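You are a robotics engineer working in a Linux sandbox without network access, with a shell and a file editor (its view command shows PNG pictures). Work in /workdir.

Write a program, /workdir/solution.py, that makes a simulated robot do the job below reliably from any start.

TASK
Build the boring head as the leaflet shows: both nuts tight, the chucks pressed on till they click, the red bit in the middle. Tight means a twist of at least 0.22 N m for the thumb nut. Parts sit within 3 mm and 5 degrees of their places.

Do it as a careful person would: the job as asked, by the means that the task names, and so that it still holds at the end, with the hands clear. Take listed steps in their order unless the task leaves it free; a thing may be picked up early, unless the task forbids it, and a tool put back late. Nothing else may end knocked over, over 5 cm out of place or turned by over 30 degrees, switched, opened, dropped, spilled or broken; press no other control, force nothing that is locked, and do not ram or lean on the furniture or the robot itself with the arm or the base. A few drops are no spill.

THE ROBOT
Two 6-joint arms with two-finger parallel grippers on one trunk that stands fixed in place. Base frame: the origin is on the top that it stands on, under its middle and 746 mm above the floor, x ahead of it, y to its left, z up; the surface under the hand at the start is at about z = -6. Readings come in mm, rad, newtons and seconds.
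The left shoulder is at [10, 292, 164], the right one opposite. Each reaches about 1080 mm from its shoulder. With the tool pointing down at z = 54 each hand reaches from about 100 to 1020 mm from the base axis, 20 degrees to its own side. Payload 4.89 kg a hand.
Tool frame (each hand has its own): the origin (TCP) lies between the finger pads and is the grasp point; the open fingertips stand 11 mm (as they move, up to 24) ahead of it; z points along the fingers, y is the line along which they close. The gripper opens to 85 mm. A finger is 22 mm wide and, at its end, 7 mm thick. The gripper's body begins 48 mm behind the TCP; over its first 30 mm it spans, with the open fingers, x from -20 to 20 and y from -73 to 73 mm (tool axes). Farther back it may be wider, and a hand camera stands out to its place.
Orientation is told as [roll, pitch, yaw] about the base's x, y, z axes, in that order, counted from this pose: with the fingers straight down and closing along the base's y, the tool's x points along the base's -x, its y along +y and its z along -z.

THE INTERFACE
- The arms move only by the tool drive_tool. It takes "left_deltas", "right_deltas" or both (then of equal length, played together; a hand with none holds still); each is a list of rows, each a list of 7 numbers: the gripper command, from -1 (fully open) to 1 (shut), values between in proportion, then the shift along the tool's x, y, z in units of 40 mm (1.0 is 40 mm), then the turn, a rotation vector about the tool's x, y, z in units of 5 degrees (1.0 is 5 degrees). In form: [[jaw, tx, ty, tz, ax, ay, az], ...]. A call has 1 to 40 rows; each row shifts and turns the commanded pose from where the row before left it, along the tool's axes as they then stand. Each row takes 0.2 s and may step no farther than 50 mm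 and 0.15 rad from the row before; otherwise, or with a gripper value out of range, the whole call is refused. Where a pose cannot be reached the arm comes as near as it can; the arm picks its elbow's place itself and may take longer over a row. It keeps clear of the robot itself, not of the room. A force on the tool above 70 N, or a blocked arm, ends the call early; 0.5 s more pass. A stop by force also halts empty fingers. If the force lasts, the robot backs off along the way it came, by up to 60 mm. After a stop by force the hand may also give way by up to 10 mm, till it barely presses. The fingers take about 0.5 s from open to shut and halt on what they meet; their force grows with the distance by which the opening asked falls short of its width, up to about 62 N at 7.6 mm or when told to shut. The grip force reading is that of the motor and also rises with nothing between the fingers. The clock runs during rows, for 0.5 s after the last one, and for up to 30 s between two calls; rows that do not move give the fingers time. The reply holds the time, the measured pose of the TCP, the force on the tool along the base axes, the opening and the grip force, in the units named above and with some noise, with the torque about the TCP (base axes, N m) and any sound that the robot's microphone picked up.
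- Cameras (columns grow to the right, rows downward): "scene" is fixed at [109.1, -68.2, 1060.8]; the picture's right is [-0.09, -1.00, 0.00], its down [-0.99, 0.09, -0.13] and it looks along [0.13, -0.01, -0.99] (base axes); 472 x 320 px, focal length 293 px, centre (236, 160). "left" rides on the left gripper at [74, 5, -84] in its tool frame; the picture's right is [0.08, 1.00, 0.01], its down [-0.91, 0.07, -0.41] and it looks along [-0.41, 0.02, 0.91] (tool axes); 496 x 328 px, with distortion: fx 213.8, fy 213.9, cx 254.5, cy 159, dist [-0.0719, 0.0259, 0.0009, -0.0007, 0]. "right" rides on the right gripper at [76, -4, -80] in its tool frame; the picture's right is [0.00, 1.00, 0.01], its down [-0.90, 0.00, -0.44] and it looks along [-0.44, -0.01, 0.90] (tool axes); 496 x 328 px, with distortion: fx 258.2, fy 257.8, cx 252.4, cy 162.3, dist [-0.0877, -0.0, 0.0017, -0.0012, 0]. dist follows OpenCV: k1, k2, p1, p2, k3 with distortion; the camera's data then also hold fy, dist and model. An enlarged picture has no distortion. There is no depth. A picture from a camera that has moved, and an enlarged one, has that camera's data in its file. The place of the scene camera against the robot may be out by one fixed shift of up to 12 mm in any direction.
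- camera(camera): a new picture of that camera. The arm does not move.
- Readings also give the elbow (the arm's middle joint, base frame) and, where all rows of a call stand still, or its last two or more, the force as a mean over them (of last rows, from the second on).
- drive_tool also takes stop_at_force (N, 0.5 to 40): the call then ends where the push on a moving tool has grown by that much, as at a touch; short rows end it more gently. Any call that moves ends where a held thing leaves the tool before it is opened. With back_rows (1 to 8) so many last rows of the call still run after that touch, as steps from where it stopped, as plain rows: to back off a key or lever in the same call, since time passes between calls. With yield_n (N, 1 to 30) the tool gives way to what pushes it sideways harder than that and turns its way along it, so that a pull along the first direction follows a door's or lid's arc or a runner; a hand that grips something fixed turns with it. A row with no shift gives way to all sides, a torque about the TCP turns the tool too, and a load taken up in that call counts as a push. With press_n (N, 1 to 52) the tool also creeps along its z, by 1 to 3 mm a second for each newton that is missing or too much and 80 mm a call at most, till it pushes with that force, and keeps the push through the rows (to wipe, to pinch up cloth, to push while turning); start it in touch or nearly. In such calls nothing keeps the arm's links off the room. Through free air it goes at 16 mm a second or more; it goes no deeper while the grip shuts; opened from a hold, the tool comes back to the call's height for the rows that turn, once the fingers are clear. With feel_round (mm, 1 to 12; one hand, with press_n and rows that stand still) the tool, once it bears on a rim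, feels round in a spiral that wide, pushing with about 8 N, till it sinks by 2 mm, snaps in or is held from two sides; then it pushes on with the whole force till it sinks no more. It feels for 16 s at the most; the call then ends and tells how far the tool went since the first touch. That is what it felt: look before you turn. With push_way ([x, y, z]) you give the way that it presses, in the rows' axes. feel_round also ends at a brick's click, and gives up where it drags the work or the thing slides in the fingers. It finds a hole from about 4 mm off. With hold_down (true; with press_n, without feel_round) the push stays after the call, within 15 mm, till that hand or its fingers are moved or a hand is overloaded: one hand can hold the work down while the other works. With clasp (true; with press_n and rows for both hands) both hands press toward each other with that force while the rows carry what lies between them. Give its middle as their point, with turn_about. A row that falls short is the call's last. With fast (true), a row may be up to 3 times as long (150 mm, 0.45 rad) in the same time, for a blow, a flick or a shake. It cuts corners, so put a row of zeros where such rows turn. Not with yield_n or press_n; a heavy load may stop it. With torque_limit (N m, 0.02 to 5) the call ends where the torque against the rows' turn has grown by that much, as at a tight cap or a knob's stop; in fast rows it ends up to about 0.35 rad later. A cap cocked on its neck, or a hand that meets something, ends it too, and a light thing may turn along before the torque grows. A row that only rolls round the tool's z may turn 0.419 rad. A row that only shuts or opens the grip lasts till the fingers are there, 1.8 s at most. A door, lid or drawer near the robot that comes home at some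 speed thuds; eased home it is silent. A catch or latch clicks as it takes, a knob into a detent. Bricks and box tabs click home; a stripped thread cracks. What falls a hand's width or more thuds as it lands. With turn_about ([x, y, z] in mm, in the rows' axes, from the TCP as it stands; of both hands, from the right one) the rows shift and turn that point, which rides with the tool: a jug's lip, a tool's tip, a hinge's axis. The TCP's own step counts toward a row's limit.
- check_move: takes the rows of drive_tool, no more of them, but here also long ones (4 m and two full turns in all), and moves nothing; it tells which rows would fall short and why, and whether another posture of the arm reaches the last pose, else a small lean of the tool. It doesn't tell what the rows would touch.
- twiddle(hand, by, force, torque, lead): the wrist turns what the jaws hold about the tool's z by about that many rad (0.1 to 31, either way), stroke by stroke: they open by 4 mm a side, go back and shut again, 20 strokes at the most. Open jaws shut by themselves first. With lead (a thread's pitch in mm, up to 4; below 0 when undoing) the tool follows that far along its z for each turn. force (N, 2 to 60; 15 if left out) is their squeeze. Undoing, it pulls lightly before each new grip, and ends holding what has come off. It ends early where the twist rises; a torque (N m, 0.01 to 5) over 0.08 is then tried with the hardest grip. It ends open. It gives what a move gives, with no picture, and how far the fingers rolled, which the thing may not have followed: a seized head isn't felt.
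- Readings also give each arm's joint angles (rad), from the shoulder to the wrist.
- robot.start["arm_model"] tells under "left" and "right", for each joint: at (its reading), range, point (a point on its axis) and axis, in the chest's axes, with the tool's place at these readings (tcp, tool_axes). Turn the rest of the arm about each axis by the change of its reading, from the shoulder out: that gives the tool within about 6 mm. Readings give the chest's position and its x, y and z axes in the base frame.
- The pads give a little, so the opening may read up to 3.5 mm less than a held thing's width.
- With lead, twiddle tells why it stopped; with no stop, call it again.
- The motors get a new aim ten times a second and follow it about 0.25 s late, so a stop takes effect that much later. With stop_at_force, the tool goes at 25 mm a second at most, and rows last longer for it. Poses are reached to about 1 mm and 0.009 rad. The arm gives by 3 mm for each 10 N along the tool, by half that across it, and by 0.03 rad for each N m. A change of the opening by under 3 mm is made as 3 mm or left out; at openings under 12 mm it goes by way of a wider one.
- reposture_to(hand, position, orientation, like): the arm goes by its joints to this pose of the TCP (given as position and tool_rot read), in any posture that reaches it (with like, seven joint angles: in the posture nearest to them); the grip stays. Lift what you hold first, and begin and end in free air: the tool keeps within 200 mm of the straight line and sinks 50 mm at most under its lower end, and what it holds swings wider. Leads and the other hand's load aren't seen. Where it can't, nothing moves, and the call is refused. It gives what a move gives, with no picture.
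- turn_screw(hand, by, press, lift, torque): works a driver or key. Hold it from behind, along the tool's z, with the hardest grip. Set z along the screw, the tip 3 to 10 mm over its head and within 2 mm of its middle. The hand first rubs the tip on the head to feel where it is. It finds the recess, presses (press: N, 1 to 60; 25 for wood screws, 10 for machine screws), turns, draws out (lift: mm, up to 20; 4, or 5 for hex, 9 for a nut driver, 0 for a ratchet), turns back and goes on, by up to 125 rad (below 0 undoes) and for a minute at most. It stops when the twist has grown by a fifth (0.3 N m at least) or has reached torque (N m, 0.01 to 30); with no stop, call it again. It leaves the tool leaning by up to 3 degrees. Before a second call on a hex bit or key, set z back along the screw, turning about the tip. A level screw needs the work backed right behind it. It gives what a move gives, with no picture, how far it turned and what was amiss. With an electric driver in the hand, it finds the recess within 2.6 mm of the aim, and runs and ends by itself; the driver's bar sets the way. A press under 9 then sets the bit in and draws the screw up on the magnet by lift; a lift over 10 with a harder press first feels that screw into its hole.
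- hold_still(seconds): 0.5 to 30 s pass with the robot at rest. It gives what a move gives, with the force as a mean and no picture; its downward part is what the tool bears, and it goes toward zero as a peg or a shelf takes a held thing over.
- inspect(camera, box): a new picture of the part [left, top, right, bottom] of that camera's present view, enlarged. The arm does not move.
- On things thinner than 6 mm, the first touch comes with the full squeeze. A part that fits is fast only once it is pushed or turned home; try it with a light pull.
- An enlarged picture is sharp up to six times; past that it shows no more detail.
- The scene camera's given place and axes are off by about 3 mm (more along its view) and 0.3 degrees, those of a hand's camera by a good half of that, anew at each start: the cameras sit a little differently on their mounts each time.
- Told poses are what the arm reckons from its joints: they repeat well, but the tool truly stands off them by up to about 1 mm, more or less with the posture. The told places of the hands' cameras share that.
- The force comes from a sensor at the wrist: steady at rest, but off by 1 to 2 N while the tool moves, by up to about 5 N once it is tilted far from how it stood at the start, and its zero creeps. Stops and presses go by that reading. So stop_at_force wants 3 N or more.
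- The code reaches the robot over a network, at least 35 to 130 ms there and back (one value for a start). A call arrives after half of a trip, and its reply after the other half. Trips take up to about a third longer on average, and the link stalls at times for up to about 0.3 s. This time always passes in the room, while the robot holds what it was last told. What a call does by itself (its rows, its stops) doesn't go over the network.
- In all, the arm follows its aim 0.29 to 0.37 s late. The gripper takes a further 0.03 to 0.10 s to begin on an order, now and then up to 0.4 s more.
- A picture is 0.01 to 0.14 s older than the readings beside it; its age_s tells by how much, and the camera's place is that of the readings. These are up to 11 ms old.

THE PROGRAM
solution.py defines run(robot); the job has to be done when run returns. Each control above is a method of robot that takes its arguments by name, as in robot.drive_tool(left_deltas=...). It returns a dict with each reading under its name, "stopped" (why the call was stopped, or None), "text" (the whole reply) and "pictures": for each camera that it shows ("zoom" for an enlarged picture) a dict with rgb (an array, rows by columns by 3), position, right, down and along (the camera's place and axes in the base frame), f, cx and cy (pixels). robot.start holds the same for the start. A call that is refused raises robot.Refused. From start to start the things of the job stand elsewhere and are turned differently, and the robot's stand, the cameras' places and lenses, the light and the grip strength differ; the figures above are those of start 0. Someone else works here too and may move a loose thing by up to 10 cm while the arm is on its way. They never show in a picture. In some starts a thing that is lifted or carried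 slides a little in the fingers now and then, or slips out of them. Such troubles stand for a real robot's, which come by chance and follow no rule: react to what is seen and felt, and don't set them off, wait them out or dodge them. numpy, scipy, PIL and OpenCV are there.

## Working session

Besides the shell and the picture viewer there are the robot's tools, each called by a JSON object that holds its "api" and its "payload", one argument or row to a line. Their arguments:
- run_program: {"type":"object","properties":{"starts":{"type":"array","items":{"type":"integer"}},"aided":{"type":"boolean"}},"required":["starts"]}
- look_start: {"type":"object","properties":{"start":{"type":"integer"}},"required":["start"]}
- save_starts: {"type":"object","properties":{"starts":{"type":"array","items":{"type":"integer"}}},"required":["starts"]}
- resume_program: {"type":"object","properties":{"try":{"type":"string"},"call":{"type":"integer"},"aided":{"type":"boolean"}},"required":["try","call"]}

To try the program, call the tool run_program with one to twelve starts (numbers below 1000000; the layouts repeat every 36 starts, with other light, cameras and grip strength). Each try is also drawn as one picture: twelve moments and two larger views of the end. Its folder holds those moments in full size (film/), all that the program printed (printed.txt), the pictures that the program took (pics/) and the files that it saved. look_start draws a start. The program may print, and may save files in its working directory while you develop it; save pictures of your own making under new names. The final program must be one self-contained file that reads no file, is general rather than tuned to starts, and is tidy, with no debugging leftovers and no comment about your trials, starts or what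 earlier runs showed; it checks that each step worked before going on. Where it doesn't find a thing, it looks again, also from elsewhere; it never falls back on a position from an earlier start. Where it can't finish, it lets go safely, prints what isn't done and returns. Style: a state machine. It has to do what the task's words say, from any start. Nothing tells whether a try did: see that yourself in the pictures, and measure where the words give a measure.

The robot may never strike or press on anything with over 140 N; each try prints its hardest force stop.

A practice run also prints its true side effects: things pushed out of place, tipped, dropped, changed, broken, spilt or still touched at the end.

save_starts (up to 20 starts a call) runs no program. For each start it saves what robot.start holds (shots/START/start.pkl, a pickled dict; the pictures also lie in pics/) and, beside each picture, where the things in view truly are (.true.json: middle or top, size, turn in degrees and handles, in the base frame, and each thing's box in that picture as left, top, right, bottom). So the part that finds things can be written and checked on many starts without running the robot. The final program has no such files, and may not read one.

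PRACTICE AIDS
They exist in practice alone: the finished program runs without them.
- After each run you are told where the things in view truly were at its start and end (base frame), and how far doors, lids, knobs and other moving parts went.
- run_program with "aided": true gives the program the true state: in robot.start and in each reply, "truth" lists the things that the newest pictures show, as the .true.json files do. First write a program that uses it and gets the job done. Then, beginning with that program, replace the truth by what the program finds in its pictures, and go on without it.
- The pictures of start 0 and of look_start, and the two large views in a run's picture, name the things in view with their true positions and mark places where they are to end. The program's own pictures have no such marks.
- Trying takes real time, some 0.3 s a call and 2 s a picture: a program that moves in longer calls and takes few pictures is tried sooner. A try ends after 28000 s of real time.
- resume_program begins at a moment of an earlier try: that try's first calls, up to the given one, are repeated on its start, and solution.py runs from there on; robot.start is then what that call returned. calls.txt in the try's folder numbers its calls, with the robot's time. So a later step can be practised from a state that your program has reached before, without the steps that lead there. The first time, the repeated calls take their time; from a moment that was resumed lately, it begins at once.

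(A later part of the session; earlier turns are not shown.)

```bash
cd /workdir && cat src/35_scene.py && cat src/90_dev.py
```

```text
# ---------------------------------------------------------------- what is where

FAINT, LIKELY, PROMISING, SURE = 0.28, 0.4, 0.47, 0.54

# The room around the housing, which is bolted to the middle of the bench; x points away from the robot.
WORK_AREA = box(760, 1230, -50, 50, 20)
SIDE_WALL = box(3000, 200, -700, 1500, 0, -720)
LEAFLET_ROOM, UNKNOWN_ROOM = box(400, 900, 0, 290, 420), box(1200, 1400, 0, 290)


class Scene:
    """All that is known of the table and the things on it."""

    def __init__(self):
        self.table, self.scale, self.things, self.seated, self.doubted = -6.0, 1.0, [], [], []
        self.place_bench(Pose([280, 90, 0]))

    def place_bench(self, pose):
        cells, shape = Chart.GRID.reshape(-1, 3), Chart.GRID.shape[:2]
        free = np.all([body.distance(cells) > 4 for body in TRUNK], axis=0)
        self.bench, self.top = pose, (free & (Body(pose, [WORK_AREA]).distance(cells) < 0)).reshape(shape)
        self.unseen = self.top.copy()

    @property
    def fixtures(self):
        """The wall, and the leaflet with its props or else all the room in which it may stand."""
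        props = [Body(t.pose, [box(300, 420, -130, 2, -150)], t.scale) for t in self.of(LEAFLET)]
        doubt = Body(self.bench, [LEAFLET_ROOM if self.of(HOUSING) else UNKNOWN_ROOM])
        return [Body(self.bench, [SIDE_WALL])] + (props or [doubt])

    @property
    def large(self):
        return [t for t in self.things if t.kind.large]

    def of(self, kind):
        return [t for t in self.things if t.kind is kind]

    def loose(self, *kinds):
        return [t for t in self.things if t.kind in kinds and t not in self.seated]

    def besides(self, thing):
        return [t for t in self.things if t is not thing]

    def ground(self, points):
        """The height of the level face on which a thing would lie at each point."""
        heights = np.full(len(points), self.table)
        for thing in self.large:
            local = thing.into(points)
            for solid in thing.filled:
                if solid.form == "box" and thing.pose.tilt < 0.1:
                    over = np.all(np.abs(local - solid.middle)[:, :2] < solid.half[:2], axis=1)
                    heights[over] = np.maximum(heights[over], thing.out(Z * solid.z1)[2])
        return heights

    def guesses(self, kind, point, yaw):
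        """The ways in which a thing of the kind may lie with its mark near the point."""
        levels = np.unique(self.ground(point + np.vstack([circle(4), circle(9), circle(14)])))
        for level, tilt in product([self.table] if kind.large else levels, kind.rests):
            if kind.large:
                turns = [attitude(yaw + a + b, tilt) for a in np.arange(0, kind.period, np.pi) for b in (-0.06, 0, 0.06)]
            else:
                yaws, spins = (np.arange(0, 360, 12) * DEG, [0, 0.5]) if tilt else ([0], [0, 0.25, 0.5, 0.75])
                turns = [attitude(a, tilt) @ turn(Z, b) for a in yaws for b in {spin * kind.period for spin in spins}]
            for axes, scale in product(turns, (0.94, 1, 1.06) if kind is LEAFLET else [self.scale]):
                yield Thing(kind, Pose(R=axes), scale).resting(np.r_[point[:2], level])

    def identify(self, kind, point, yaw, views, freedom):
        """The best reading, if any, of what lies near the point as a thing of the kind."""
        guesses = list(self.guesses(kind, point, yaw))
        views = views_of(guesses[0], views)
        if not kind.large:
            views = sorted(views, key=lambda v: -v.shows(point + circle(15), self.large).sum() * v.pixels_per_mm(point))[:3]
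        reach, reaches = (24, (14, 8, 5, 3)) if kind.large else (10, (4, 3, 2))
        ranked = list(filter(self.is_possible, sweep(guesses, views, reach)))
        firsts = list({round(t.pose.tilt, 1): t for t in ranked[::-1]}.values())
        readings = [fit(t, views, freedom, reaches, self.large) for t in dict.fromkeys(ranked[:3] + firsts)]
        return sorted(filter(self.is_possible, readings), key=lambda thing: -thing.score)[:1]

    def is_possible(self, thing):
        """Whether a small thing could lie there: not sunk into the robot or a large thing, and propped if it leans."""
        if thing.kind.large:
            return True
        gaps = np.array([body.distance(thing.surface(5)) for body in TRUNK + self.large])
        return np.mean(gaps < -2.5, axis=1).max() < 0.12 and (stable(thing.kind, thing.pose.tilt) or gaps.min() < 4)

    def spot(self, kind, chart, tries, freedom=slack()):
        """Readings of the clearest patches of the kind's paint that no known thing accounts for."""
        known = [t for t in self.things if t.score > SURE and t.kind.large == kind.large]
        fresh = ((point, yaw) for point, yaw in chart.patches(kind, self.scale)
                 if not any(t.distance(point[None])[0] < 3 for t in known)
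                 and (kind is not LEAFLET or Body(self.bench, [LEAFLET_ROOM]).distance(point[None])[0] < 0))
        return [thing for point, yaw in islice(fresh, tries) for thing in self.identify(kind, point, yaw, chart.views, freedom)]

    def bits_in(self, rack, views):
        """Readings of a red and of a black bit in each of the rack's holes."""
        bits = [Thing(kind, Pose(rack.out([x, 0, RACK_HOLE_FLOOR])), self.scale) for x in BITS_AT for kind in BITS]
        return [fit(bit, views, slack((2, 2, 0.3)), (3, 2), self.large) for bit in bits]

    def admit(self, readings):
        """Takes up the readings that are likely, have not been found wanting and do not clash with better ones."""
        for thing in sorted((t for t in readings if t.score > LIKELY), key=lambda t: -t.score):
            if any(same(thing, t) for t in self.doubted):
                continue
            rivals = [t for t in self.things if clash(thing, t) and not (thing.kind in BITS and t.kind is RACK)]
            alike = sorted((t for t in self.of(thing.kind) if t not in rivals), key=lambda t: -t.score)
            rivals += alike[self.count(thing.kind) - 1:]
            if all(t.score < thing.score and t.kind.large <= thing.kind.large for t in rivals):
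                self.things = [t for t in self.things if t not in rivals] + [thing]

    def doubt(self, part):
        """Keeps a part only for want of a better one, or not at all if it is unlikely."""
        part.score = min(part.score, SURE)
        self.doubted.append(part)
        if part.score <= LIKELY:
            self.things = self.besides(part)

    def count(self, kind):
        """How many things of the kind there are in all."""
        return 2 - len(self.of(RACK)) if kind is BOARD else max(1, sum(seat.kind is kind for seat in SEATS))

    def lacks(self, kind):
        return sum(t.score > SURE for t in self.of(kind)) < self.count(kind)

    def find_housing(self, views):
        """Finds the housing, and by it the table's height and the size of all things."""
        readings = self.spot(HOUSING, Chart(views, self), 5, slack((8, 8, 4), scale=0.05))
        for reading, scale in product(sorted(readings, key=lambda t: -t.score)[:2], (0.93, 0.98, 1.02, 1.07)):
            self.admit([fit(Thing(HOUSING, reading.pose, scale), views, slack((8, 8, 4), scale=0.03), (5, 3, 2))])
        for housing in self.of(HOUSING):
            self.table, self.scale = housing.pose.p[2], housing.scale
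            self.place_bench(Pose(housing.pose.p, attitude(wrap(housing.pose.yaw - np.pi / 2, np.pi))))

    def find_large(self, views):
        for kind, tries in ((LEAFLET, 4), (BOARD, 4), (COVER, 10)):
            if self.lacks(kind):
                self.admit(self.spot(kind, Chart(views, self), tries, slack(scale=0.04 * (kind is LEAFLET))))

    def find_rack(self, views):
        """Takes that board for the rack, and that way round, at whose holes bits are seen."""
        def evidence(rack):
            return np.mean(sorted(bit.score for bit in self.bits_in(rack, views))[-3:])

        racks = [Thing(RACK, t.pose.spun(t.middle, angle), self.scale) for t in self.of(BOARD) for angle in (0, np.pi)]
        rack = max(racks, key=evidence, default=None)
        if rack and evidence(rack) > FAINT:
            rack.score = 1.0
            self.admit([rack])

    def find_small(self, views, tries, focus=True):
        """Looks for the parts that are missing; what the views show of the cells in focus counts as searched."""
        chart = Chart(views, self)
        seen = np.any(chart.shown, axis=0) & focus | ~self.top
        self.unseen &= cv2.erode(seen.astype(np.uint8), np.ones((9, 9))) == 0
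        if self.lacks(RACK):
            self.find_rack(views)
        self.admit([bit for rack in self.of(RACK) for bit in self.bits_in(rack, views)])
        for kinds in ([SPINDLE], [BEARING], [CHUCK, NUT], [WASHER], BITS):
            self.admit([reading for kind in kinds if self.lacks(kind) for reading in self.spot(kind, chart, tries)])

    def cells_near(self, point, radius):
        return self.top & (norm((Chart.GRID - point)[..., :2], axis=2) < radius)

    def blind_spot(self, near):
        """A point amid a part of the table that is still to be searched, near the given one; None if there is none."""
        share = cv2.GaussianBlur(self.unseen.astype(np.float32), (0, 0), 20) * self.unseen
        costs = np.where(share > 0.08, norm(Chart.GRID - near, axis=2) - 250 * share, np.inf)
        return Chart.GRID.reshape(-1, 3)[costs.argmin()] if costs.min() < np.inf else None

    def confirm(self, part, views):
        """Measures a part and its neighbours in close views; it scores 0 unless the last view still shows it."""
        kind, others = part.kind, self.besides(part)
        readings = [fit(part.at(part.pose), views, slack((3, 3, len(views))), (4, 3, 2), others)]
        if not kind.large:
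            readings += self.identify(kind, part.out(kind.mark.mean(0)), 0, views, slack())
        readings = [fit(t, views, slack((2, 2, 0.7)), (1.5,), others) for t in readings]
        best = max(readings, key=lambda t: t.score + 0.02 * (t.pose.tilt < DEG))
        if len(views) > 1:
            askew = fit(best.at(best.pose), views, slack((3, 3, 4), (8, 8, 8)), (4, 3, 2, 1.5), others)
            if askew.score > best.score + 0.04:
                best = askew
        part.score = best.score if likeness(best, views[-1:], others) > FAINT else 0.0
        if part.score <= LIKELY:
            return
        sunk = self.table - best.surface(2)[:, 2].min()
        part.pose = best.pose.shifted(sunk * Z * (sunk > -1.5))
        for other in others:
            if other.kind not in (HOUSING, LEAFLET) and other not in self.seated and other.distance(part.surface(8)).min() < 25:
                seen = fit(other.at(other.pose), views, slack((1, 1, 0.3), (0, 0, 30 / other.radius)), (3, 2), self.besides(other))
                other.pose = seen.pose if seen.score > LIKELY else other.pose


def clash(a, b):
    """Whether two bodies would take up the same room."""
    apart, (small, big) = norm(a.middle - b.middle), sorted((a, b), key=lambda t: t.radius)
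    if apart > a.radius + b.radius:
        return False
    return apart < 9 or np.mean(big.distance(small.surface(5)) < -2.5) > 0.12 or small.distance(big.surface(5)).min() < -5


def same(a, b):
    return a.kind is b.kind and norm(a.middle - b.middle) < 6 and angle_between(a.pose.z, b.pose.z) < 15 * DEG




# ================================================================ development harness
import pickle, time, traceback, sys, re
np.set_printoptions(precision=1, suppress=True, linewidth=220)
LIMIT = 3200
class _Rec:
    def __init__(s, robot):
        s.robot, s.Refused, s.start, s.log, s.t = robot, robot.Refused, robot.start, [], 0
        s.keep('start', {}, robot.start)
    def keep(s, name, k, r):
        r = dict(r)
        r['pictures'] = {n: dict(p, rgb=cv2.imencode('.png', p['rgb'])[1]) for n, p in r.get('pictures', {}).items() if name in ('camera', 'inspect')}
        s.log.append((name, k, r)); s.t = r.get('time_s', s.t)
    def __getattr__(s, name):
        def call(**k):
            if s.t > LIMIT or len(s.log) > 1800 or 'JOB' in globals() and (JOB.setbacks > 9 or JOB.steps > 200): raise SystemError('dev limit')
            r = getattr(s.robot, name)(**k); s.keep(name, k, r)
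            h = 'left' if 'left_deltas' in k or k.get('hand') == 'left' else 'right'
            if name == 'check_move':
                if 'every row' not in r['text']: print('     x', len(k[h+'_deltas']), r['text'][:150].replace('\n', ' '))
            elif name in ('drive_tool', 'twiddle'):
                ex = [l for l in r['text'].split('\n') if not l.startswith(('left_', 'right_', 'chest', 'head pan', 'time_s', 'left joints', 'right joints', 'stopped', 'stops so far')) and l != r['stopped']]
                o = ' '.join(f'{a[:5]}{b:.0f}' for a, b in k.items() if a in ('press_n', 'feel_round', 'stop_at_force'))
                st = re.sub(r'stopped in row \d+ \(\w+ hand\): |; the commanded pose.*', '', r['stopped'] or ''); st = 'TOUCH' if 'as much as was asked' in st else 'SANK' if 'it sank' in st else st[:110]
                if ex or o or st: print(f"  #{len(s.log)-1} {name[:2]} {o} p{np.array(r[h+'_position'])} F{np.array(r[h+'_ft_force']).round().astype(int)} o{r[h+'_opening']}", st, re.sub(r'the \w+ tool went since the first touch', '', str(ex or ''))[:200])
            return r
        return call
def _t(t): return f"{t.kind.name} {t.score:.2f} {t.middle} t{t.pose.tilt/DEG:.0f} y{t.pose.yaw/DEG:.0f}"
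_N = {'ball bearing':BEARING,'geared spindle':SPINDLE,'thumb nut':NUT,'quick chuck':CHUCK,'gear cover':COVER,'thick washer':WASHER,'red dowel bit':RED_BIT,'black dowel bit':BLACK_BIT}
def _true(p):
    t = next((e[2].get('truth') for e in JOB.robot.log[::-1] if e[0] == 'drive_tool'), None) or []
    t = [x for x in (t['things'] if isinstance(t, dict) else t) if _N.get(x['name']) is p.kind]
    if not t: return ''
    x = min(t, key=lambda x: norm(x['centre'] - p.middle)); return f"TRUE{x['centre'] - p.middle} t{x['tilt']}"
def _wrap(cls, name, before=None, after=None):
    f = getattr(cls, name)
    def g(self, *a, **k):
        b = before(self, *a) if before else None
        r = f(self, *a, **k)
        if after: after(self, r, b, *a)
        return r
    setattr(cls, name, g)
_SC = []
for _s in State:
    if _s is not State.END:
        _wrap(Job, _s.name.lower(), lambda j, n=_s.name: (_SC.append((len(j.robot.log)-1, n, len(j.todo), [(t.kind.name, t.pose.p, t.pose.R, t.scale, t.score, t in j.scene.seated, t is j.part) for t in j.scene.things])), n != 'CHOOSE' and print(f"{j.robot.t:.0f}s #{len(j.robot.log)-1} >{n} {j.arm.name[0]} {j.part.kind.name if j.part else ''}")))
_wrap(Job, 'calibrate', None, lambda j, r, b: print('   mount', j.arm.mount * [1, 1, 1, 1000, 1000, 1000], 'offset', j.arm.offset, f's {j.scene.scale:.4f}', j.housing.pose.p))
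_wrap(Scene, 'doubt', lambda s, p: print('DOUBT: ', _t(p)))
_wrap(Job, 'touch', None, lambda j, r, b, p, *a: print(f'   touch {r:+.2f}'))
_wrap(Scene, 'find_small', lambda s, *v: list(s.things), lambda s, r, b, v, n, *a: print('   found', '; '.join(_t(t) for t in s.things if t not in b or n == 10 and t.kind.large), 'LACKS', [k.name for k in GRIPS if s.lacks(k)]))
_wrap(Scene, 'confirm', lambda s, p, v: p.middle, lambda s, r, b, p, v: print('   confirm', _t(p), 'moved', p.middle - b, _true(p)))
_wrap(Space, 'plans', lambda *a: time.process_time(), lambda s, r, b, *a: print(f'   plans {len(r)} {time.process_time()-b:.1f}s', *[f'{p.cost:.1f} {tuple(p.grip)[:4]} o{p.opening:.0f} {p.direct}' for p in r[:1]]))
_wrap(Job, 'pick', lambda j: print(f'   PLAN {j.plan.cost:.0f} {tuple(j.plan.grip)[:4]} o{j.plan.opening:.0f} lean{angle_between(j.plan.tool.z, -Z)/DEG:.0f} skew{norm(rotvec((j.plan.tool*j.plan.load.hold).R@j.part.pose.R.T))/DEG:.0f}'))
_wrap(Job, 'insert', None, lambda j, r, b: r is State.FASTEN and print('   foot-home', j.part.kind.name, j.part.pose.p - j.on_seat(j.seat.home)))
_wrap(Job, 'check', None, lambda j, r, b: print('   checked', _true(j.part)))
_fit = fit
def fit(thing, *a, **k):
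    p = thing.pose.p; r = _fit(thing, *a, **k)
    if sys._getframe(1).f_code.co_name in ('check', 'calibrate'): print('   fit', sys._getframe(1).f_code.co_name, _t(r), 'moved', r.pose.p - p)
    return r
def run(robot):
    rec = _Rec(robot); t0 = time.time()
    try:
        global JOB; JOB = Job(rec); JOB.run()
    except Exception:
        traceback.print_exc(file=sys.stdout)
    print(f'END sim {rec.t:.0f}s real {time.time()-t0:.0f}s cpu {time.process_time():.0f}s')
    pickle.dump(rec.log, open('log.pkl', 'wb')); pickle.dump(_SC, open('scenes.pkl', 'wb')); print('\n' * 3000)
```

```bash
cd /workdir && grep -v '^ *#' runs/022_start18/printed.txt | cut -c1-200 | head -150
```

```text
0s #2 >SURVEY l 
32s #44 >CALIBRATE l 
   fit calibrate housing 0.86 [271.3   5.6  35.3] t0 y76 moved [-0.7 -1.2  2.8]
   touch -0.47
   mount [-3.1 -1.9  0.5  2.5  0.7  1.2] offset [0. 0. 0.] s 1.0301 [271.3   5.6  -6.4]
106s #71 >CALIBRATE l 
   fit calibrate housing 0.81 [271.9   5.9  32.9] t0 y76 moved [ 0.6  0.2 -1.9]
   touch +2.03
   fit calibrate leaflet 0.69 [595.2  -2.4 117. ] t60 y166 moved [ 3.6 -1.8  0.8]
   fit calibrate board 0.80 [ 253.2 -269.4    3.6] t0 y76 moved [-1.2 -1.3 -0.3]
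   fit calibrate board 0.71 [385.7 255.    4.3] t0 y76 moved [ 2.6 -2.   0.4]
   fit calibrate cover 0.77 [368.5 -53.4   9.4] t0 y72 moved [-1.1 -1.   0.4]
   found housing 1.00 [271.3   5.6  34.8] t0 y76; leaflet 0.69 [595.2  -2.4 117. ] t60 y166; board 0.71 [385.7 255.    4.3] t0 y76; cover 0.77 [368.5 -53.4   9.4] t0 y72; rack 1.00 [ 253.2 -269.4    7
   mount [ 0.2  0.5 -2.   2.7  2.9  0.1] offset [-0.6 -0.2 -0.1] s 1.0301 [271.3   5.6  -6.4]
144s #97 >SEARCH r 
   found bearing 0.45 [475.1 192.6   7. ] t90 y118 LACKS ['bearing']
177s #103 >SEARCH r 
   found bearing 0.55 [389.2 142.5  28. ] t90 y75 LACKS []
183s #109 >EXAMINE r bearing
   plans 35 1.2s 21.3 (26, 13.4, 45, 5.7) o41 False
   plans 37 3.3s 21.6 (26, 13.4, 45, 5.7) o41 False
   confirm bearing 0.00 [389.2 142.5  28. ] t90 y75 moved [0. 0. 0.] TRUE[ 72.8 -46.5 -28. ] t0
DOUBT:  bearing 0.00 [389.2 142.5  28. ] t90 y75
208s #117 >SEARCH l bearing
   found bearing 0.46 [387.4 153.2  28.2] t90 y165 LACKS ['bearing']
212s #123 >SEARCH l bearing
   found bearing 0.49 [ 252.  -160.1   27.3] t90 y-17 LACKS ['bearing']
221s #129 >SEARCH l bearing
   confirm bearing 0.00 [ 252.  -160.1   27.3] t90 y-17 moved [0. 0. 0.] TRUE[-32.  238.1 -27.3] t0
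DOUBT:  bearing 0.00 [ 252.  -160.1   27.3] t90 y-17
245s #139 >SEARCH r bearing
   found bearing 0.53 [245.2  76.4  13.2] t90 y-84 LACKS ['bearing']
254s #145 >SEARCH r bearing
   confirm bearing 0.00 [245.2  76.4  13.2] t90 y-84 moved [0. 0. 0.] TRUE[-25.2   1.6 -13.2] t0
DOUBT:  bearing 0.00 [245.2  76.4  13.2] t90 y-84
268s #153 >SEARCH r bearing
   found bearing 0.51 [433.  356.1  28.1] t90 y-106 LACKS ['bearing']
280s #161 >SEARCH l bearing
   confirm bearing 0.00 [433.  356.1  28.1] t90 y-106 moved [0. 0. 0.] TRUE[  38.  -153.1  -28.1] t0
DOUBT:  bearing 0.00 [433.  356.1  28.1] t90 y-106
292s #169 >SEARCH l bearing
   found  LACKS ['bearing']
300s #175 >SEARCH l bearing
   found  LACKS ['bearing']
306s #181 >SEARCH l bearing
   found  LACKS ['bearing']
316s #187 >SEARCH l bearing
   found bearing 0.44 [353.6 150.4  27.9] t90 y73 LACKS ['bearing']
324s #193 >SEARCH l bearing
   found bearing 0.46 [ 277.5 -159.    27.3] t90 y76 LACKS ['bearing']
330s #199 >SEARCH l bearing
   found  LACKS ['bearing']
335s #205 >SEARCH l bearing
   found  LACKS ['bearing']
341s #211 >SEARCH l bearing
   found red bit 0.60 [ 231.7 -359.4   34. ] t0 y-0; black bit 0.60 [ 241.7 -319.4   34. ] t0 y-0; bearing 0.52 [ 258.8 -158.    27.3] t90 y-104 LACKS ['bearing']
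358s #219 >SEARCH r bearing
   confirm bearing 0.00 [ 258.8 -158.    27.3] t90 y-104 moved [0. 0. 0.] TRUE[-38.8 236.  -27.3] t0
DOUBT:  bearing 0.00 [ 258.8 -158.    27.3] t90 y-104
372s #227 >SEARCH r bearing
   found bearing 0.85 [471.4 202.4  -0.5] t0 y-0 LACKS ['bearing']
381s #233 >SEARCH r bearing
   found bearing 0.47 [ 317.1 -166.1   27.3] t90 y168 LACKS ['bearing']
386s #239 >SEARCH r bearing
   confirm bearing 0.00 [ 317.1 -166.1   27.3] t90 y168 moved [0. 0. 0.] TRUE[-97.1 244.1 -27.3] t0
DOUBT:  bearing 0.00 [ 317.1 -166.1   27.3] t90 y168
400s #247 >SEARCH r bearing
   found bearing 0.46 [ 334.5 -146.2   38.3] t90 y-59 LACKS ['bearing']
406s #253 >SEARCH r bearing
   found  LACKS ['bearing']
410s #259 >SEARCH r bearing
   found  LACKS ['bearing']
414s #265 >SEARCH r bearing
   found  LACKS ['bearing']
426s #273 >SEARCH l bearing
   found  LACKS ['bearing']
434s #279 >SEARCH l bearing
   found  LACKS ['bearing']
440s #285 >SEARCH l bearing
   found  LACKS ['bearing']
457s #293 >SEARCH r bearing
   found  LACKS ['bearing']
469s #299 >SEARCH r bearing
   found bearing 0.69 [ 186.1 -385.8    7. ] t90 y-55 LACKS []
472s #305 >EXAMINE r bearing
   plans 16 0.4s 1.6 (26, 5, 0, 0) o41 True
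   plans 16 0.4s 1.2 (26, 5, 0, 0) o41 True
   confirm bearing 0.81 [219.6  78.   -0.2] t0 y-0 moved [ 0.  -0.2 -1.3] TRUE[0.4 0.  0.2] t0
486s #313 >APPROACH r bearing
   plans 12 0.3s 1.5 (26, 5, 0, 0) o41 True
   confirm bearing 0.82 [219.6  78.   -0.2] t0 y-0 moved [-0.  0.  0.] TRUE[ 0.4 -0.   0.2] t0
   plans 12 0.3s 1.2 (26, 5, 0, 0) o41 True
   PLAN 1 (26, 5, 0, 0) o41 lean0 skew0
492s #318 >PICK r bearing
500s #323 >INSERT r bearing
   foot-home bearing [0.  0.5 1.7]
513s #330 >FASTEN r bearing
   touch -0.28
525s #338 >CHECK r bearing
   fit check bearing 0.83 [260.9 -34.3  24.5] t0 y-45 moved [-0.1  0.   0. ]
The bearing at -41 mm is seated.
   checked TRUE[-0.   0.3 -0.5] t0
528s #341 >EXAMINE r bearing
   plans 16 0.5s 1.8 (26, 5, 0, 0) o41 True
   plans 16 0.4s 1.7 (26, 5, 0, 0) o41 True
   confirm bearing 0.78 [471.3 202.3  -0.2] t0 y-0 moved [-0.  -0.1  0.3] TRUE[-0.3  0.7  0.2] t0
543s #349 >APPROACH l bearing
   plans 16 0.6s 1.2 (26, 5, 0, 0) o41 True
   confirm bearing 0.80 [471.3 202.3  -0.2] t0 y-0 moved [-0. -0.  0.] TRUE[-0.3  0.7  0.2] t0
   plans 16 0.5s 1.2 (26, 5, 0, 0) o41 True
   PLAN 1 (26, 5, 0, 0) o41 lean0 skew0
548s #354 >PICK l bearing
556s #359 >INSERT l bearing
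   foot-home bearing [-0.3 -0.1  0.7]
566s #365 >FASTEN l bearing
   touch -0.18
578s #373 >CHECK l bearing
   fit check bearing 0.81 [270.8   5.8  24.1] t0 y-14 moved [-0.4  0.2 -0.4]
The bearing at +0 mm is seated.
   checked TRUE[-0.3  0.4 -0.5] t0
581s #376 >EXAMINE l bearing
   plans 12 3.0s 58.5 (12, 6, 90, 4) o26 False
   plans 0 2.0s
   confirm bearing 0.00 [ 186.1 -385.8    7. ] t90 y-55 moved [0. 0. 0.] TRUE[ 74.9 351.8  17. ] t0
DOUBT:  bearing 0.00 [ 186.1 -385.8    7. ] t90 y-55
609s #385 >SEARCH l bearing
   found black bit 0.61 [ 240.8 -318.1   34. ] t0 y0; bearing 0.59 [ 242.3 -376.2   27.2] t90 y77 LACKS []
626s #395 >EXAMINE r bearing
   plans 17 5.6s 57.9 (26, 6, 90, 7) o53 False
   plans 17 2.9s 56.7 (12, 6, 90, 4) o26 False
   confirm bearing 0.31 [ 242.3 -376.2   27.2] t90 y77 moved [0. 0. 0.] TRUE[ 18.7 342.2  -3.2] t0
DOUBT:  bearing 0.31 [ 242.3 -376.2   27.2] t90 y77
649s #401 >SEARCH r bearing
   found black bit 0.64 [ 250.4 -277.9   34. ] t0 y0; black bit 0.63 [ 240.2 -318.1   34. ] t0 y-0; bearing 0.62 [ 253.1 -371.1   27.3] t90 y166 LACKS []
652s #407 >EXAMINE r bearing
   plans 28 5.1s 52.1 (26, 6, 90, 7) o41 False
   plans 2 1.2s 62.4 (26, 6, 90, 7) o53 False
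   confirm bearing 0.00 [ 253.1 -371.1   27.3] t90 y166 moved [0. 0. 0.] TRUE[  7.9 337.1  -3.3] t0
DOUBT:  bearing 0.00 [ 253.1 -371.1   27.3] t90 y166
683s #416 >SEARCH l bearing
   found black bit 0.65 [ 250.5 -278.    34. ] t0 y-0; bearing 0.51 [ 300.9 -189.    27.1] t90 y169 LACKS ['bearing']
700s #426 >SEARCH r bearing
   confirm bearing 0.33 [ 300.9 -189.    27.1] t90 y169 moved [0. 0. 0.] TRUE[-39.9 155.   -3.1] t0
DOUBT:  bearing 0.33 [ 300.9 -189.    27.1] t90 y169
716s #434 >SEARCH r bearing
   found red bit 0.66 [ 230.6 -358.6   34. ] t0 y-0 LACKS ['bearing']
720s #440 >SEARCH r bearing
   found bearing 0.50 [ 276.  -165.    27.5] t90 y-105 LACKS ['bearing']
730s #446 >SEARCH r bearing
   confirm bearing 0.00 [ 276.  -165.    27.5] t90 y-105 moved [0. 0. 0.] TRUE[-15.  131.   -3.5] t0
```

```bash
cd /workdir && ls runs/022_start18/ && ls runs/022_start18/pics | head -20 && cat tools/replay.py && cat src/30_vision.py
```

```text
calls.txt
film
film.png
log.pkl
pics
printed.txt
scenes.pkl
solution.py
000_left.json
000_left.png
000_right.json
000_right.png
000_scene.json
000_scene.png
001_left.json
001_left.png
002_right.json
002_right.png
010_zoom.json
010_zoom.png
011_zoom.json
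011_zoom.png
012_zoom.json
012_zoom.png
013_zoom.json
013_zoom.png
017_zoom.json
017_zoom.png
exec(open('/workdir/tools/runlog.py').read())
_m=open('/workdir/tools/mock.py').read();exec(_m[_m.index('from scipy'):_m.index("if __name__")])
KK={k.name:k for k in list(globals().values()) if isinstance(k,Kind)}
KK['stand']=BOARD
def job_at(r,call,state=None):
    """the Job as it stood at the last state entered at or before that call, on a mock robot"""
    S=pickle.load(open(r.d+'/scenes.pkl','rb'));c,n,todo,th=[e for e in S if e[0]<=call and state in(None,e[1])][-1]
    st=dict(r.start,pictures={'left':r.reply(1)['pictures']['left'],'right':r.reply(2)['pictures']['right']})
    rb=Mock(st);j=Job(rb);sc=j.scene;sc.table,sc.scale=r.table,r.scale;j.todo=SEATS[len(SEATS)-todo:]
    for k,p,R,s,q,seated,me in th:
        t=Thing(KK[k],Pose(p,R),s);t.score=q;sc.things.append(t)
        if seated: sc.seated.append(t)
        if me: j.part=t
    sc.seated.sort(key=lambda t:([s.kind for s in SEATS].index(t.kind),j.housing.into(t.middle)[0]))
    sc.place_bench(Pose(j.housing.pose.p,attitude(wrap(j.housing.pose.yaw-np.pi/2,np.pi))))
    e=next(e[2] for e in r.log[c::-1] if 'left_position' in e[2])
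    for a in j.arms:
        rb.P[a.name]=Pose(e[a.name+'_position'],tool_axes(*e[a.name+'_tool_rot'][::-1]));a.calibrated=True
    for a in j.arms:a.note(rb.reply())
    return j
def top(j,c,half=130,extra=(),k=2.5):
    g=np.arange(-half,half,1/k);P=np.stack(np.meshgrid(c[0]-g,c[1]-g,indexing='ij'),-1).reshape(-1,2);H=np.zeros(len(P))
    for z in (2,5,9,15,22,28,45,70,100,160):
        for b in j.scene.things+j.scene.fixtures+TRUNK:
            H[b.distance(np.c_[P,np.full(len(P),j.scene.table+z)],1)<0]=z
    im=cv2.applyColorMap((np.sqrt(H/160)*255).astype(np.uint8).reshape(len(g),-1),cv2.COLORMAP_VIRIDIS)
    for pts,col in extra:
        for p in pts: cv2.circle(im,(int((c[1]-p[1]+half)*k),int((c[0]-p[0]+half)*k)),1,col,-1)
    return im
def crop(v,t,T,rad=45,size=300):
    im=cv2.copyMakeBorder(draw(v,T,k=4),900,900,900,900,0);c=(v.project(t.middle)*4).astype(int)+900;h=int(rad*v.pixels_per_mm(t.middle)*4)
    return cv2.resize(im[c[1]-h:c[1]+h,c[0]-h:c[0]+h],(size,size),interpolation=cv2.INTER_AREA)
def who(sp,tool,opening=85,load=None):
    B=sp.bodies;out=[]
    if sp.arm.joints(tool,.15) is None: return 'ik',sp.arm.joints(tool,9)
    g=sp.gaps(tool,opening,load,.15);i=int(g.argmin());M,R=sp.middles,sp.radii;w='self/table'
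    for k,b in enumerate(B):
        sp.bodies=B[:k]+B[k+1:];sp.middles=np.delete(M,k,0);sp.radii=np.delete(R,k)
        if sp.gaps(tool,opening,load,.15)[i]>g[i]+.01: w=getattr(getattr(b,'kind',0),'name',f'body{k-len(B)}')
    sp.bodies,sp.middles,sp.radii=B,M,R
    return round(g[i]),w,(f'link{(i-len(g)+36)//9+2}' if i>=len(g)-36 else 'hand')
# ---------------------------------------------------------------- seeing

FAINT_EDGE = 0.2
MOUNT_SLACK = (2.0, 2.0, 0.5, 0.004, 0.004, 0.004)


def slack(shift=(8, 8, 1), twist=(0, 0, 10), scale=0.0):
    """How far a fit may be expected to shift (mm), turn (degrees) and scale a thing."""
    return np.r_[shift, np.array(twist) * DEG, scale]


def sample(image, pixels, mode=cv2.INTER_LINEAR):
    """The image's values at a two-dimensional array of pixels."""
    return cv2.remap(image, np.clip(pixels, -9, 9999).astype(np.float32), None, mode)


def camera_pose(picture):
    return Pose(picture["position"], np.c_[picture["right"], picture["down"], picture["along"]])


class View:
    """An enlarged picture of a hand camera; blockers are the robot's parts as they then stood."""

    def __init__(self, picture, arm, blockers):
        self.arm, self.tool_axes, self.blockers = arm, arm.pose.R, blockers
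        self.told = camera_pose(picture)
        self.f, self.centre = picture["f"], np.array([picture["cx"], picture["cy"]]) - 0.5
        self.rgb = np.asarray(picture["rgb"], np.uint8)
        self.size = np.array(self.rgb.shape[1::-1])

    @property
    def camera(self):
        shift, twist = self.arm.mount.reshape(2, 3) @ self.tool_axes.T
        return Pose(self.told.p + shift + self.arm.offset, turn(twist) @ self.told.R)

    def project(self, points):
        local = self.camera.into(points)
        return local[..., :2] / np.maximum(local[..., 2:], 1) * self.f + self.centre

    def pixels_per_mm(self, point):
        return self.f / max(self.camera.into(point)[2], 30)

    def shows(self, points, bodies=()):
        """Which points lie in the picture with nothing known before them."""
        pixels, eye = self.project(points), self.camera.p
        shown = np.all((pixels > 2) & (pixels < self.size - 3), axis=1)
        for body, grow in [(b, -0.25) for b in bodies] + [(b, 0.7) for b in self.blockers]:
            if shown.any():
                shown[shown] = ~body.hides(points[shown], eye, grow)
        return shown

    @lru_cache(24)
    def edge_map(self, coarseness):
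        """Per pixel, the contrast's direction as a doubled angle, and its strength."""
        blur = 0.8 * 1.5 ** coarseness
        image = cv2.GaussianBlur(np.sqrt(self.rgb.astype(np.float32) + 10), (0, 0), blur)
        gy, gx = np.gradient(image * float(np.hypot(blur, 1)), axis=(0, 1))
        xx, xy, yy = (m @ np.ones(3, np.float32) for m in (gx * gx, gx * gy, gy * gy))
        return np.dstack([xx - yy, 2 * xy, xx + yy])

    @lru_cache(32)
    def paint_map(self, paint):
        """Per pixel, how well its colour, taken against that of the light table top, suits the paint."""
        if paint == "edgy":
            return ramp(np.sqrt(self.edge_map(0)[..., 2]), FAINT_EDGE, 3 * FAINT_EDGE)
        tone = np.log(cv2.GaussianBlur(self.rgb.astype(np.float32) + 10, (0, 0), 0.8))
        some = tone[::4, ::4].reshape(-1, 3)
        r, g, b = np.moveaxis(tone - np.median(some[some.min(1) >= np.percentile(some.min(1), 70)], axis=0), 2, 0)
        red, yellow = r - g, g - b
        return {"red": ramp(red - 0.6 * np.maximum(yellow, 0), 0.06, 0.3),
                "yellow": ramp(yellow - np.maximum(red - 0.3, 0), 0.1, 0.6),
                "wood": ramp(red + yellow, 0.12, 0.35),
                "dark": ramp(-(r + g + b) / 3 - red - yellow, 0.2, 0.8)}[paint]

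    def outline(self, thing, others=()):
        """The points of a thing's edges that should show, and the edges' normals in the picture."""
        eye = thing.into(self.camera.p)
        rows = np.vstack([solid.outline(eye) for solid in thing.solids])
        rows = rows[np.abs((unit(rows[:, :3] - eye) * rows[:, 3:]).sum(1)) < 0.985]
        rows = rows[self.shows(thing.out(rows[:, :3]), [thing, *others])]
        points = thing.out(rows[:, :3])
        along = unit(self.project(thing.out(rows[:, :3] + 0.01 * rows[:, 3:])) - self.project(points))
        return points, np.c_[-along[:, 1], along[:, 0]]

    def contrast(self, pixels, normals, blur):
        """For a row of pixels per normal: the contrast along it, and how much that is like an edge."""
        coarseness = round(np.log(max(blur / 0.8, 1)) / np.log(1.5))
        a, b, whole = np.moveaxis(sample(self.edge_map(coarseness), pixels, cv2.INTER_CUBIC), -1, 0)
        nx, ny = normals.T[..., None]
        along = (nx * nx - ny * ny) * a + 2 * nx * ny * b
        return np.sqrt(np.maximum(along, 0)), np.clip(along / (np.abs(whole) + FAINT_EDGE ** 2), -1, 1)

    def edges_near(self, points, normals, reach):
        """Along each normal: how many pixels away edges lie, and how clear they are."""
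        step = max(0.5, reach / 16)
        ticks = np.arange(-17, 18) * step
        contrast, clear = self.contrast(self.project(points)[:, None] + ticks[:, None] * normals[:, None], normals, step)
        before, here, after = contrast[:, :-2], contrast[:, 1:-1], contrast[:, 2:]
        peak = (here > before) & (here >= after)
        offsets = ticks[1:-1] + peak * step * (before - after) / np.minimum(2 * (before - 2 * here + after), -1e-6)
        return offsets, peak * np.maximum(clear[:, 1:-1], 0)

    def leverage(self, thing, points, normals, axes):
        """How the edges move in the picture with the thing's pose and scale and with the camera's mount."""
        camera = self.camera
        local = camera.into(points)
        slope = np.c_[normals, -(normals * local[:, :2]).sum(1) / local[:, 2]] * (self.f / local[:, 2:]) @ camera.R.T
        lever = points - thing.middle
        return np.c_[slope @ axes, np.cross(lever, slope) @ axes, (slope * (points - thing.pose.p)).sum(1),
                     -slope @ self.tool_axes, np.cross(slope, points - camera.p) @ self.tool_axes]


def views_of(body, views):
    """The views in whose frame some of the body may lie."""
    return [v for v in views if np.all(np.abs(v.project(body.middle) - v.size / 2)
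                                       < v.size / 2 + 0.8 * body.radius * v.pixels_per_mm(body.middle))]


def fit(thing, views, freedom, reaches, others=(), axes=np.eye(3), arm=None):
    """Moves a thing till its edges lie on those of the pictures, looking as far as each reach in turn.

    With an arm given, the mount of that arm's camera is corrected as well.
    """
    freedom = np.r_[freedom, MOUNT_SLACK if arm else np.zeros(6)]
    moved, views = np.zeros(13), views_of(thing, views)
    for reach in reaches:
        terms = []
        for view in views:
            points, normals = view.outline(thing, others)
            if len(points):
                zoom, each = view.pixels_per_mm(thing.middle), np.ones(len(points))
                terms.append((view.leverage(thing, points, normals, axes) * freedom,
                              *view.edges_near(points, normals, reach * zoom), zoom * each))
        if not terms:
            break
        leverage, offsets, clear, zoom = (np.concatenate(column) for column in zip(*terms))
        step = np.zeros(13)
        for spread in np.geomspace(reach / 2, reach / 6, 10):
            miss = (offsets - (leverage @ step)[:, None]) / np.maximum(spread * zoom, 0.8)[:, None]
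            weights = clear * np.exp(-0.5 * miss ** 2)
            total = weights.sum(1) + 1e-9
            trust = total / (total + 0.3) / ((0.8 * zoom) ** 2 + 2)
            step = np.linalg.solve(leverage.T @ (leverage * trust[:, None]) + np.eye(13),
                                   leverage.T @ (trust * (weights * offsets).sum(1) / total) - moved)
        moved += step
        step *= freedom
        twist, middle = turn(axes @ step[3:6]), thing.middle
        thing.pose = Pose(middle + axes @ step[:3] + twist @ (thing.pose.p - middle), twist @ thing.pose.R)
        thing.scale *= 1 + step[6]
        if arm:
            arm.mount = arm.mount + step[7:]
    thing.score = likeness(thing, views, others)
    return thing


def painted(thing, views, others=()):
    """How well the pictures show the thing's paint at its mark, from 0 to 1; middling where none of them can."""
    mark, (least, most) = thing.out(thing.kind.mark), thing.kind.slants
    views = [v for v in views if np.cos(most) <= abs(unit(v.camera.p - thing.middle) @ thing.pose.z) <= np.cos(least)]
    values = [value for v in views
              for value in sample(v.paint_map(thing.kind.paint), v.project(mark)[None])[0][v.shows(mark, others)]]
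    return float(np.mean(values)) if values else 0.0 if views else 0.36


def balance(normals, weights):
    """The weight of some edges, which counts in full only if they run in all directions alike."""
    return 2 * np.sqrt(abs(np.linalg.det(normals.T * weights @ normals)))


def likeness(thing, views, others=()):
    """The share of a thing's edges that the pictures show in place, lowered where its colour is missing."""
    found, expected, count = 0.0, 1e-6, 0
    for view in views:
        points, normals = view.outline(thing, others)
        if len(points):
            offsets, clear = view.edges_near(points, normals, 0)
            tolerance = np.hypot(0.45 * view.pixels_per_mm(thing.middle), 1.0)
            found += balance(normals, (clear * np.exp(-0.5 * (offsets / tolerance) ** 2)).max(1))
            expected += balance(normals, 1)
            count += len(points)
    enough = max(count + 10, 0.2 * sum(len(solid.creases()) for solid in thing.solids))
    return found / expected * count / enough * (0.5 + 0.5 * ramp(painted(thing, views, others), 0.05, 0.4))


def sweep(things, views, reach):
    """Shifts each of some guesses at one place over the table to where its edges suit the pictures best."""
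    ticks = np.linspace(-reach, reach, 15)
    shifts = np.array(list(product(ticks, ticks, [0])))
    for thing in things:
        edges, paint, count = np.zeros(len(shifts)), np.zeros(len(shifts)), 15
        mark = thing.out(thing.kind.mark)
        for view in views:
            points, normals = (rows[::2] for rows in view.outline(thing))
            if len(points):
                moves = view.project(mark.mean(0) + shifts) - view.project(mark.mean(0))
                blur = reach / 14 * view.pixels_per_mm(mark[0])
                edges += view.contrast(view.project(points)[:, None] + moves, normals, blur)[1].sum(0)
                paint += sample(view.paint_map(thing.kind.paint), view.project(mark)[:, None] + moves).mean(0) * len(points)
                count += len(points)
        scores = (edges + 0.3 * paint) / count
        thing.pose, thing.score = thing.pose.shifted(shifts[scores.argmax()]), scores.max()
    return sorted(things, key=lambda thing: -thing.score)


class Chart:
    """The views laid out over the table top and over the large things that stand on it."""

    CELL = 3.0
    GRID = np.stack(np.meshgrid(np.arange(-120, 720, CELL), np.arange(-780, 690, CELL), [0.0]), -1)[:, :, 0]

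    def __init__(self, views, scene):
        self.views, self.points = views, self.GRID.copy()
        flat = self.points.reshape(-1, 3)
        flat[:, 2] = scene.ground(flat)
        self.shown = [v.shows(flat + 12 * Z, scene.large).reshape(scene.top.shape) & scene.top for v in views]

    def paint(self, paint, height=0.0):
        total = np.zeros(self.points.shape[:2], np.float32)
        for view, shown in zip(self.views, self.shown):
            total += sample(view.paint_map(paint), view.project(self.points + height * Z)) * shown
        return total / np.maximum(sum(self.shown), 1)

    def patches(self, kind, scale):
        """Places and headings at which the kind's paint stands out, the clearest first."""
        mark = scale * kind.mark @ attitude(0, kind.rests[0]).T
        paint, height = self.paint(kind.paint, mark[:, 2].mean()), mark[:, 2].mean()
        mark = (mark - mark.mean(0))[:, :2] / self.CELL
        size = int(norm(mark, axis=1).max() + kind.spread / self.CELL + 5)
        cells = np.stack(np.meshgrid(*2 * [np.arange(-size, size + 1)]), -1)
        best, turned = np.zeros((2, *paint.shape))
        for yaw in np.arange(0, 180, 4 if kind.large else 45) * DEG:
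            beyond = norm((cells @ turn(Z, yaw)[:2, :2])[:, :, None] - mark, axis=3).min(2) - kind.spread / self.CELL
            inside, around = ramp(beyond, 0.5, -0.5), ramp(beyond, 0, 1) * ramp(beyond, 4, 3)
            response = cv2.filter2D(paint, -1, inside / inside.sum() - around / around.sum())
            best, turned = np.maximum(best, response), np.where(response > best, yaw, turned)
        while best.max() > 0.05:
            row, column = np.unravel_index(best.argmax(), best.shape)
            yield self.points[row, column] + height * Z, turned[row, column]
            cv2.circle(best, (int(column), int(row)), min(size - 3, 12), 0, -1)
```

```bash
cd /workdir && cat src/20_models.py src/22_tables.py
```

```text
# ---------------------------------------------------------------- the things of the job

SPINDLES_AT, STUDS_AT = (-40, 0, 40), (-88, 88)
BITS_AT, RIBS_AT = (-90, -50, -10), (40, 85)


class Kind:
    """A sort of thing at its nominal size, with its foot at the origin and its axis along z.

    paint is the colour that it shows at the mark's points and as far as spread around them,
    when it is seen at a slant to its axis that lies between the two slants.
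    rests are the tilts at which it can lie, the handiest first.
    period is the turn about its axis after which it looks the same, 0 for a round thing.
    """

    def __init__(self, name, solids, paint, mark, spread, rests=(0,), period=0.0, slants=(0, 90)):
        self.name, self.solids, self.paint, self.spread, self.period = name, tuple(solids), paint, spread, period
        self.mark, self.rests, self.slants = np.array(mark, float), np.array(rests) * DEG, np.array(slants) * DEG
        self.large = solids[0].form == "box"


def bit_kind(name, paint):
    solids = [tube(10, 0, 24), tube(10, 24, 30), tube(7.4, 30, 62), tube(7.8, 62, 66), tube(2, 66, 70)]
    return Kind(name, solids, paint, [Z * z for z in range(28, 56, 4)], 6, (91,), slants=(12, 90))


def wood_kind(name, details):
    mark = list(product(range(-96, 97, 16), (-15, 15), [20]))
    return Kind(name, [box(220, 60, 0, 20)] + details, "wood", mark, 16, period=np.pi)


HOUSING = Kind("housing",
               [box(260, 90, 0, 6), box(200, 56, 6, 30)] + [tube(26.8, 30, x=x) for x in SPINDLES_AT]
               + [tube(8, 30, 79, x) for x in STUDS_AT] + [tube(6, 80, x=x) for x in STUDS_AT],
               "dark", [(x, y, 6) for x in range(-120, 121, 12) for y in range(-36, 37, 12) if abs(x) > 100 or abs(y) > 28],
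               9, period=np.pi)
COVER = Kind("cover",
             [box(200, 56, 0, 30)] + [tube(d, 30, x=x) for x in SPINDLES_AT for d in (10.9, 16.6)]
             + [tube(8.7, 30, x=x) for x in STUDS_AT],
             "yellow", np.vstack([circle(6.9, 30) + X * x for x in SPINDLES_AT]), 4, period=np.pi)
RACK = wood_kind("rack", [box(6, 40, 20, 27, x) for x in RIBS_AT] + [tube(10.6, 20, x=x) for x in BITS_AT])
BOARD = wood_kind("board", [])
LEAFLET = Kind("leaflet",
               [box(300, 420, -1, 0, -150), box(63.4, 183, 0, None, -45.5, 99.5), box(39.5, 141, 0, None, -45.5, 99.5)]
               + [tube(14.5, 0, None, -45.5, 99.5 + 0.705 * y) for y in SPINDLES_AT],
               "dark", list(product((-20, -45, -71), range(20, 181, 20), [0])), 16, (60,), 2 * np.pi)
BEARING = Kind("bearing", [tube(26, 0, 12)] + [tube(d, z) for d in (10.4, 13.8, 22.4) for z in (0, 12)],
               "red", circle(9, 12), 4, (0, 90), slants=(0, 70))
SPINDLE = Kind("spindle",
               [tube(10, 2.5, 10.8), tube(14.4, 10.8, 13), Solid("gear", 22.1, 22.1, 13, 22.4), tube(10, 22.4, 60),
                tube(7.4, 0), tube(7.4, 63)],
               "yellow", circle(16, 18), 5, (0, 37, 113), TOOTH)
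WASHER = Kind("washer", [tube(21.5, 0.2, 3.8), tube(8.9, 0), tube(8.9, 4)], "edgy", circle(11, 4), 7, (0, 20, 37))
NUT = Kind("nut", [tube(16, 0, 6), tube(29.3, 6, 16), tube(8.7, 0), tube(8.7, 16)],
           "dark", circle(9, 12), 6, (0, 90, 180))
CHUCK = Kind("chuck", [tube(21, 0, 14), tube(18, 14, 46), tube(10.4, 0), tube(10.4, 46)],
             "dark", circle(5, 7), 4, (0, 93, 180), slants=(40, 90))
BITS = RED_BIT, BLACK_BIT = bit_kind("red bit", "red"), bit_kind("black bit", "dark")


def stable(kind, tilt):
    """Whether a part stays at that tilt on the bare table."""
    upright = tilt < 10 * DEG
    return not upright if kind in BITS else upright or kind is not WASHER


class Thing(Body):
    """A thing of some kind where it is believed to be; score tells how well the pictures bore that out."""

    def __init__(self, kind, pose, scale):
        super().__init__(pose, kind.solids, scale)
        self.kind, self.score, self.troubles = kind, 0.0, 0

    def at(self, pose):
        return Thing(self.kind, pose, self.scale)

    def resting(self, point):
        """Turned as it is, with its mark over the point and its lowest edge at the point's height."""
        shift = point - self.out(self.kind.mark.mean(0))
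        shift[2] = point[2] - min(self.out(s.creases()[:, :3])[:, 2].min() for s in self.solids)
        return self.at(self.pose.shifted(shift))


class Grip(NamedTuple):
    """A way to hold a part, in its nominal measures.

    The fingers point at its axis at a height, leant from it by so many degrees, and end beyond it.
    They may stand aside along the tool's x, be rolled about its z, and feel on for what lies under the part.
    """
    width: float
    height: float
    lean: float = 0
    beyond: float = 0
    cost: float = 0
    aside: float = 0
    roll: float = 0
    feel: float = 0


BIT_GRIPS = [Grip(7.6, 38), Grip(7.6, 42, 20, 4, 4), Grip(7.6, 44, 45, -6.3, 8, feel=2),
             Grip(10, 26, 90, 3.4, 10, feel=2), Grip(10, 2, 90, 3.4, 11, feel=2), Grip(7.6, 66, 90, 2.4, 12, feel=2)]
GRIPS = {
    BEARING: [Grip(26, 5), Grip(26, 7.6, cost=3), Grip(26, 4.5, 15, cost=5), Grip(26, 13.9, 30, 8, 7),
              Grip(26, 13.4, 45, 5.7, 9), Grip(26, 8, 55, 3, 10, aside=5), Grip(26, 6, 90, 7, 10), Grip(12, 6, 90, 4, 12, roll=90)],
    SPINDLE: [Grip(10, 30), Grip(10, 44, cost=2), Grip(10, 38, 15, 4, 3), Grip(10, 42, 30, 6, 5),
              Grip(10, 45, 45, 6, 7), Grip(10, 48, 55, 5, 8), Grip(10, 44, 75, 2, 9), Grip(10, 43, 98, 4, 10),
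              Grip(44, 18, 113, 7, 12)],
    COVER: [Grip(56, 8), Grip(56, 8, cost=3, aside=20), Grip(56, 22, cost=4), Grip(56, 12, 20, cost=5)],
    WASHER: [Grip(22, 1.1, feel=2), Grip(22, 1.1, cost=3, aside=6, feel=2),
             Grip(22, 4, 15, 2, 6, aside=7, feel=3), Grip(22, 4.5, 25, 2, 10, aside=7, feel=3),
             *(Grip(22, 3.8, lean, 2, lean / 3, aside=9, feel=3) for lean in (35, 45, 55))],
    NUT: [Grip(29.3, 6), Grip(29.3, 9.5, cost=3), Grip(29.3, 7, 15, cost=4), Grip(29.3, 8, 30, cost=6),
          Grip(29.3, 13, 45, 5, 8), Grip(29.3, 1.4, 135, 7.5, 8), Grip(29.3, 14, 55, 4, 10),
          Grip(29.3, 11, 90, 7, 10), Grip(29.3, 13.5, 180, cost=10), Grip(16, 8, 90, 4, 12, roll=90)],
    CHUCK: [Grip(18, 20), Grip(18, 24, 20, 2, 3), Grip(18, 24, 46, -0.5, 4), Grip(18, 36, 46, -0.5, 7),
            Grip(18, 30, 90, 7, 8), Grip(18, 28, 65, 3, 9), Grip(21, 4, 90, 7, 9), Grip(18, 43, 90, 7, 9),
            Grip(18, 30, 90, 2.2, 10), Grip(18, 34, 115, 3, 10), Grip(21, 8, 115, 4, 10), Grip(18, 41, 65, 3, 10),
            Grip(18, 36, 135, -1, 11), Grip(21, 12, 135, 1, 11), Grip(21, -3, 90, 4, 11), Grip(18, 49, 90, 4, 11),
            Grip(46, 23, 90, 7, 12, roll=90), Grip(46, 23, 90, 7, 13, aside=6, roll=90),
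            Grip(46, 23, 90, 1.5, 14, roll=90), Grip(46, 23, 90, 5, 15, aside=11, roll=90)],
    RED_BIT: BIT_GRIPS,
    BLACK_BIT: BIT_GRIPS,
}


class Seat(NamedTuple):
    """A part's place: x along the housing, and the nominal heights of its foot over the housing's foot.

    At entry it meets what it goes on, below caught it can only be on it, and at home it is seated.
    A push fit has a face, that far over its foot, on which it is pressed home.
    """
    kind: Kind
    x: float
    entry: float
    caught: float
    home: float
    face: float = 0


SEATS = ([Seat(BEARING, x, 30, 28.6, 24, 12) for x in SPINDLES_AT]
         + [Seat(SPINDLE, x, 36, 33.6, 24.6, 22.4) for x in SPINDLES_AT]
         + [Seat(COVER, 0, 87.6, 35, 30)]
         + [Seat(WASHER, x, 80, 64, 60) for x in STUDS_AT]
         + [Seat(NUT, x, 80, 76, 64) for x in STUDS_AT]
         + [Seat(CHUCK, x, 87.6, 74, 65.6, 46) for x in SPINDLES_AT]
         + [Seat(RED_BIT if x == 0 else BLACK_BIT, x, 111.6, 98, 91.6) for x in SPINDLES_AT])
BLOCK_TOP, RACK_HOLE_FLOOR = 30.0, 4.5
THREAD_PITCH, NUT_TORQUE, FIRM_PUSH = 1.25, 0.32, 52
```

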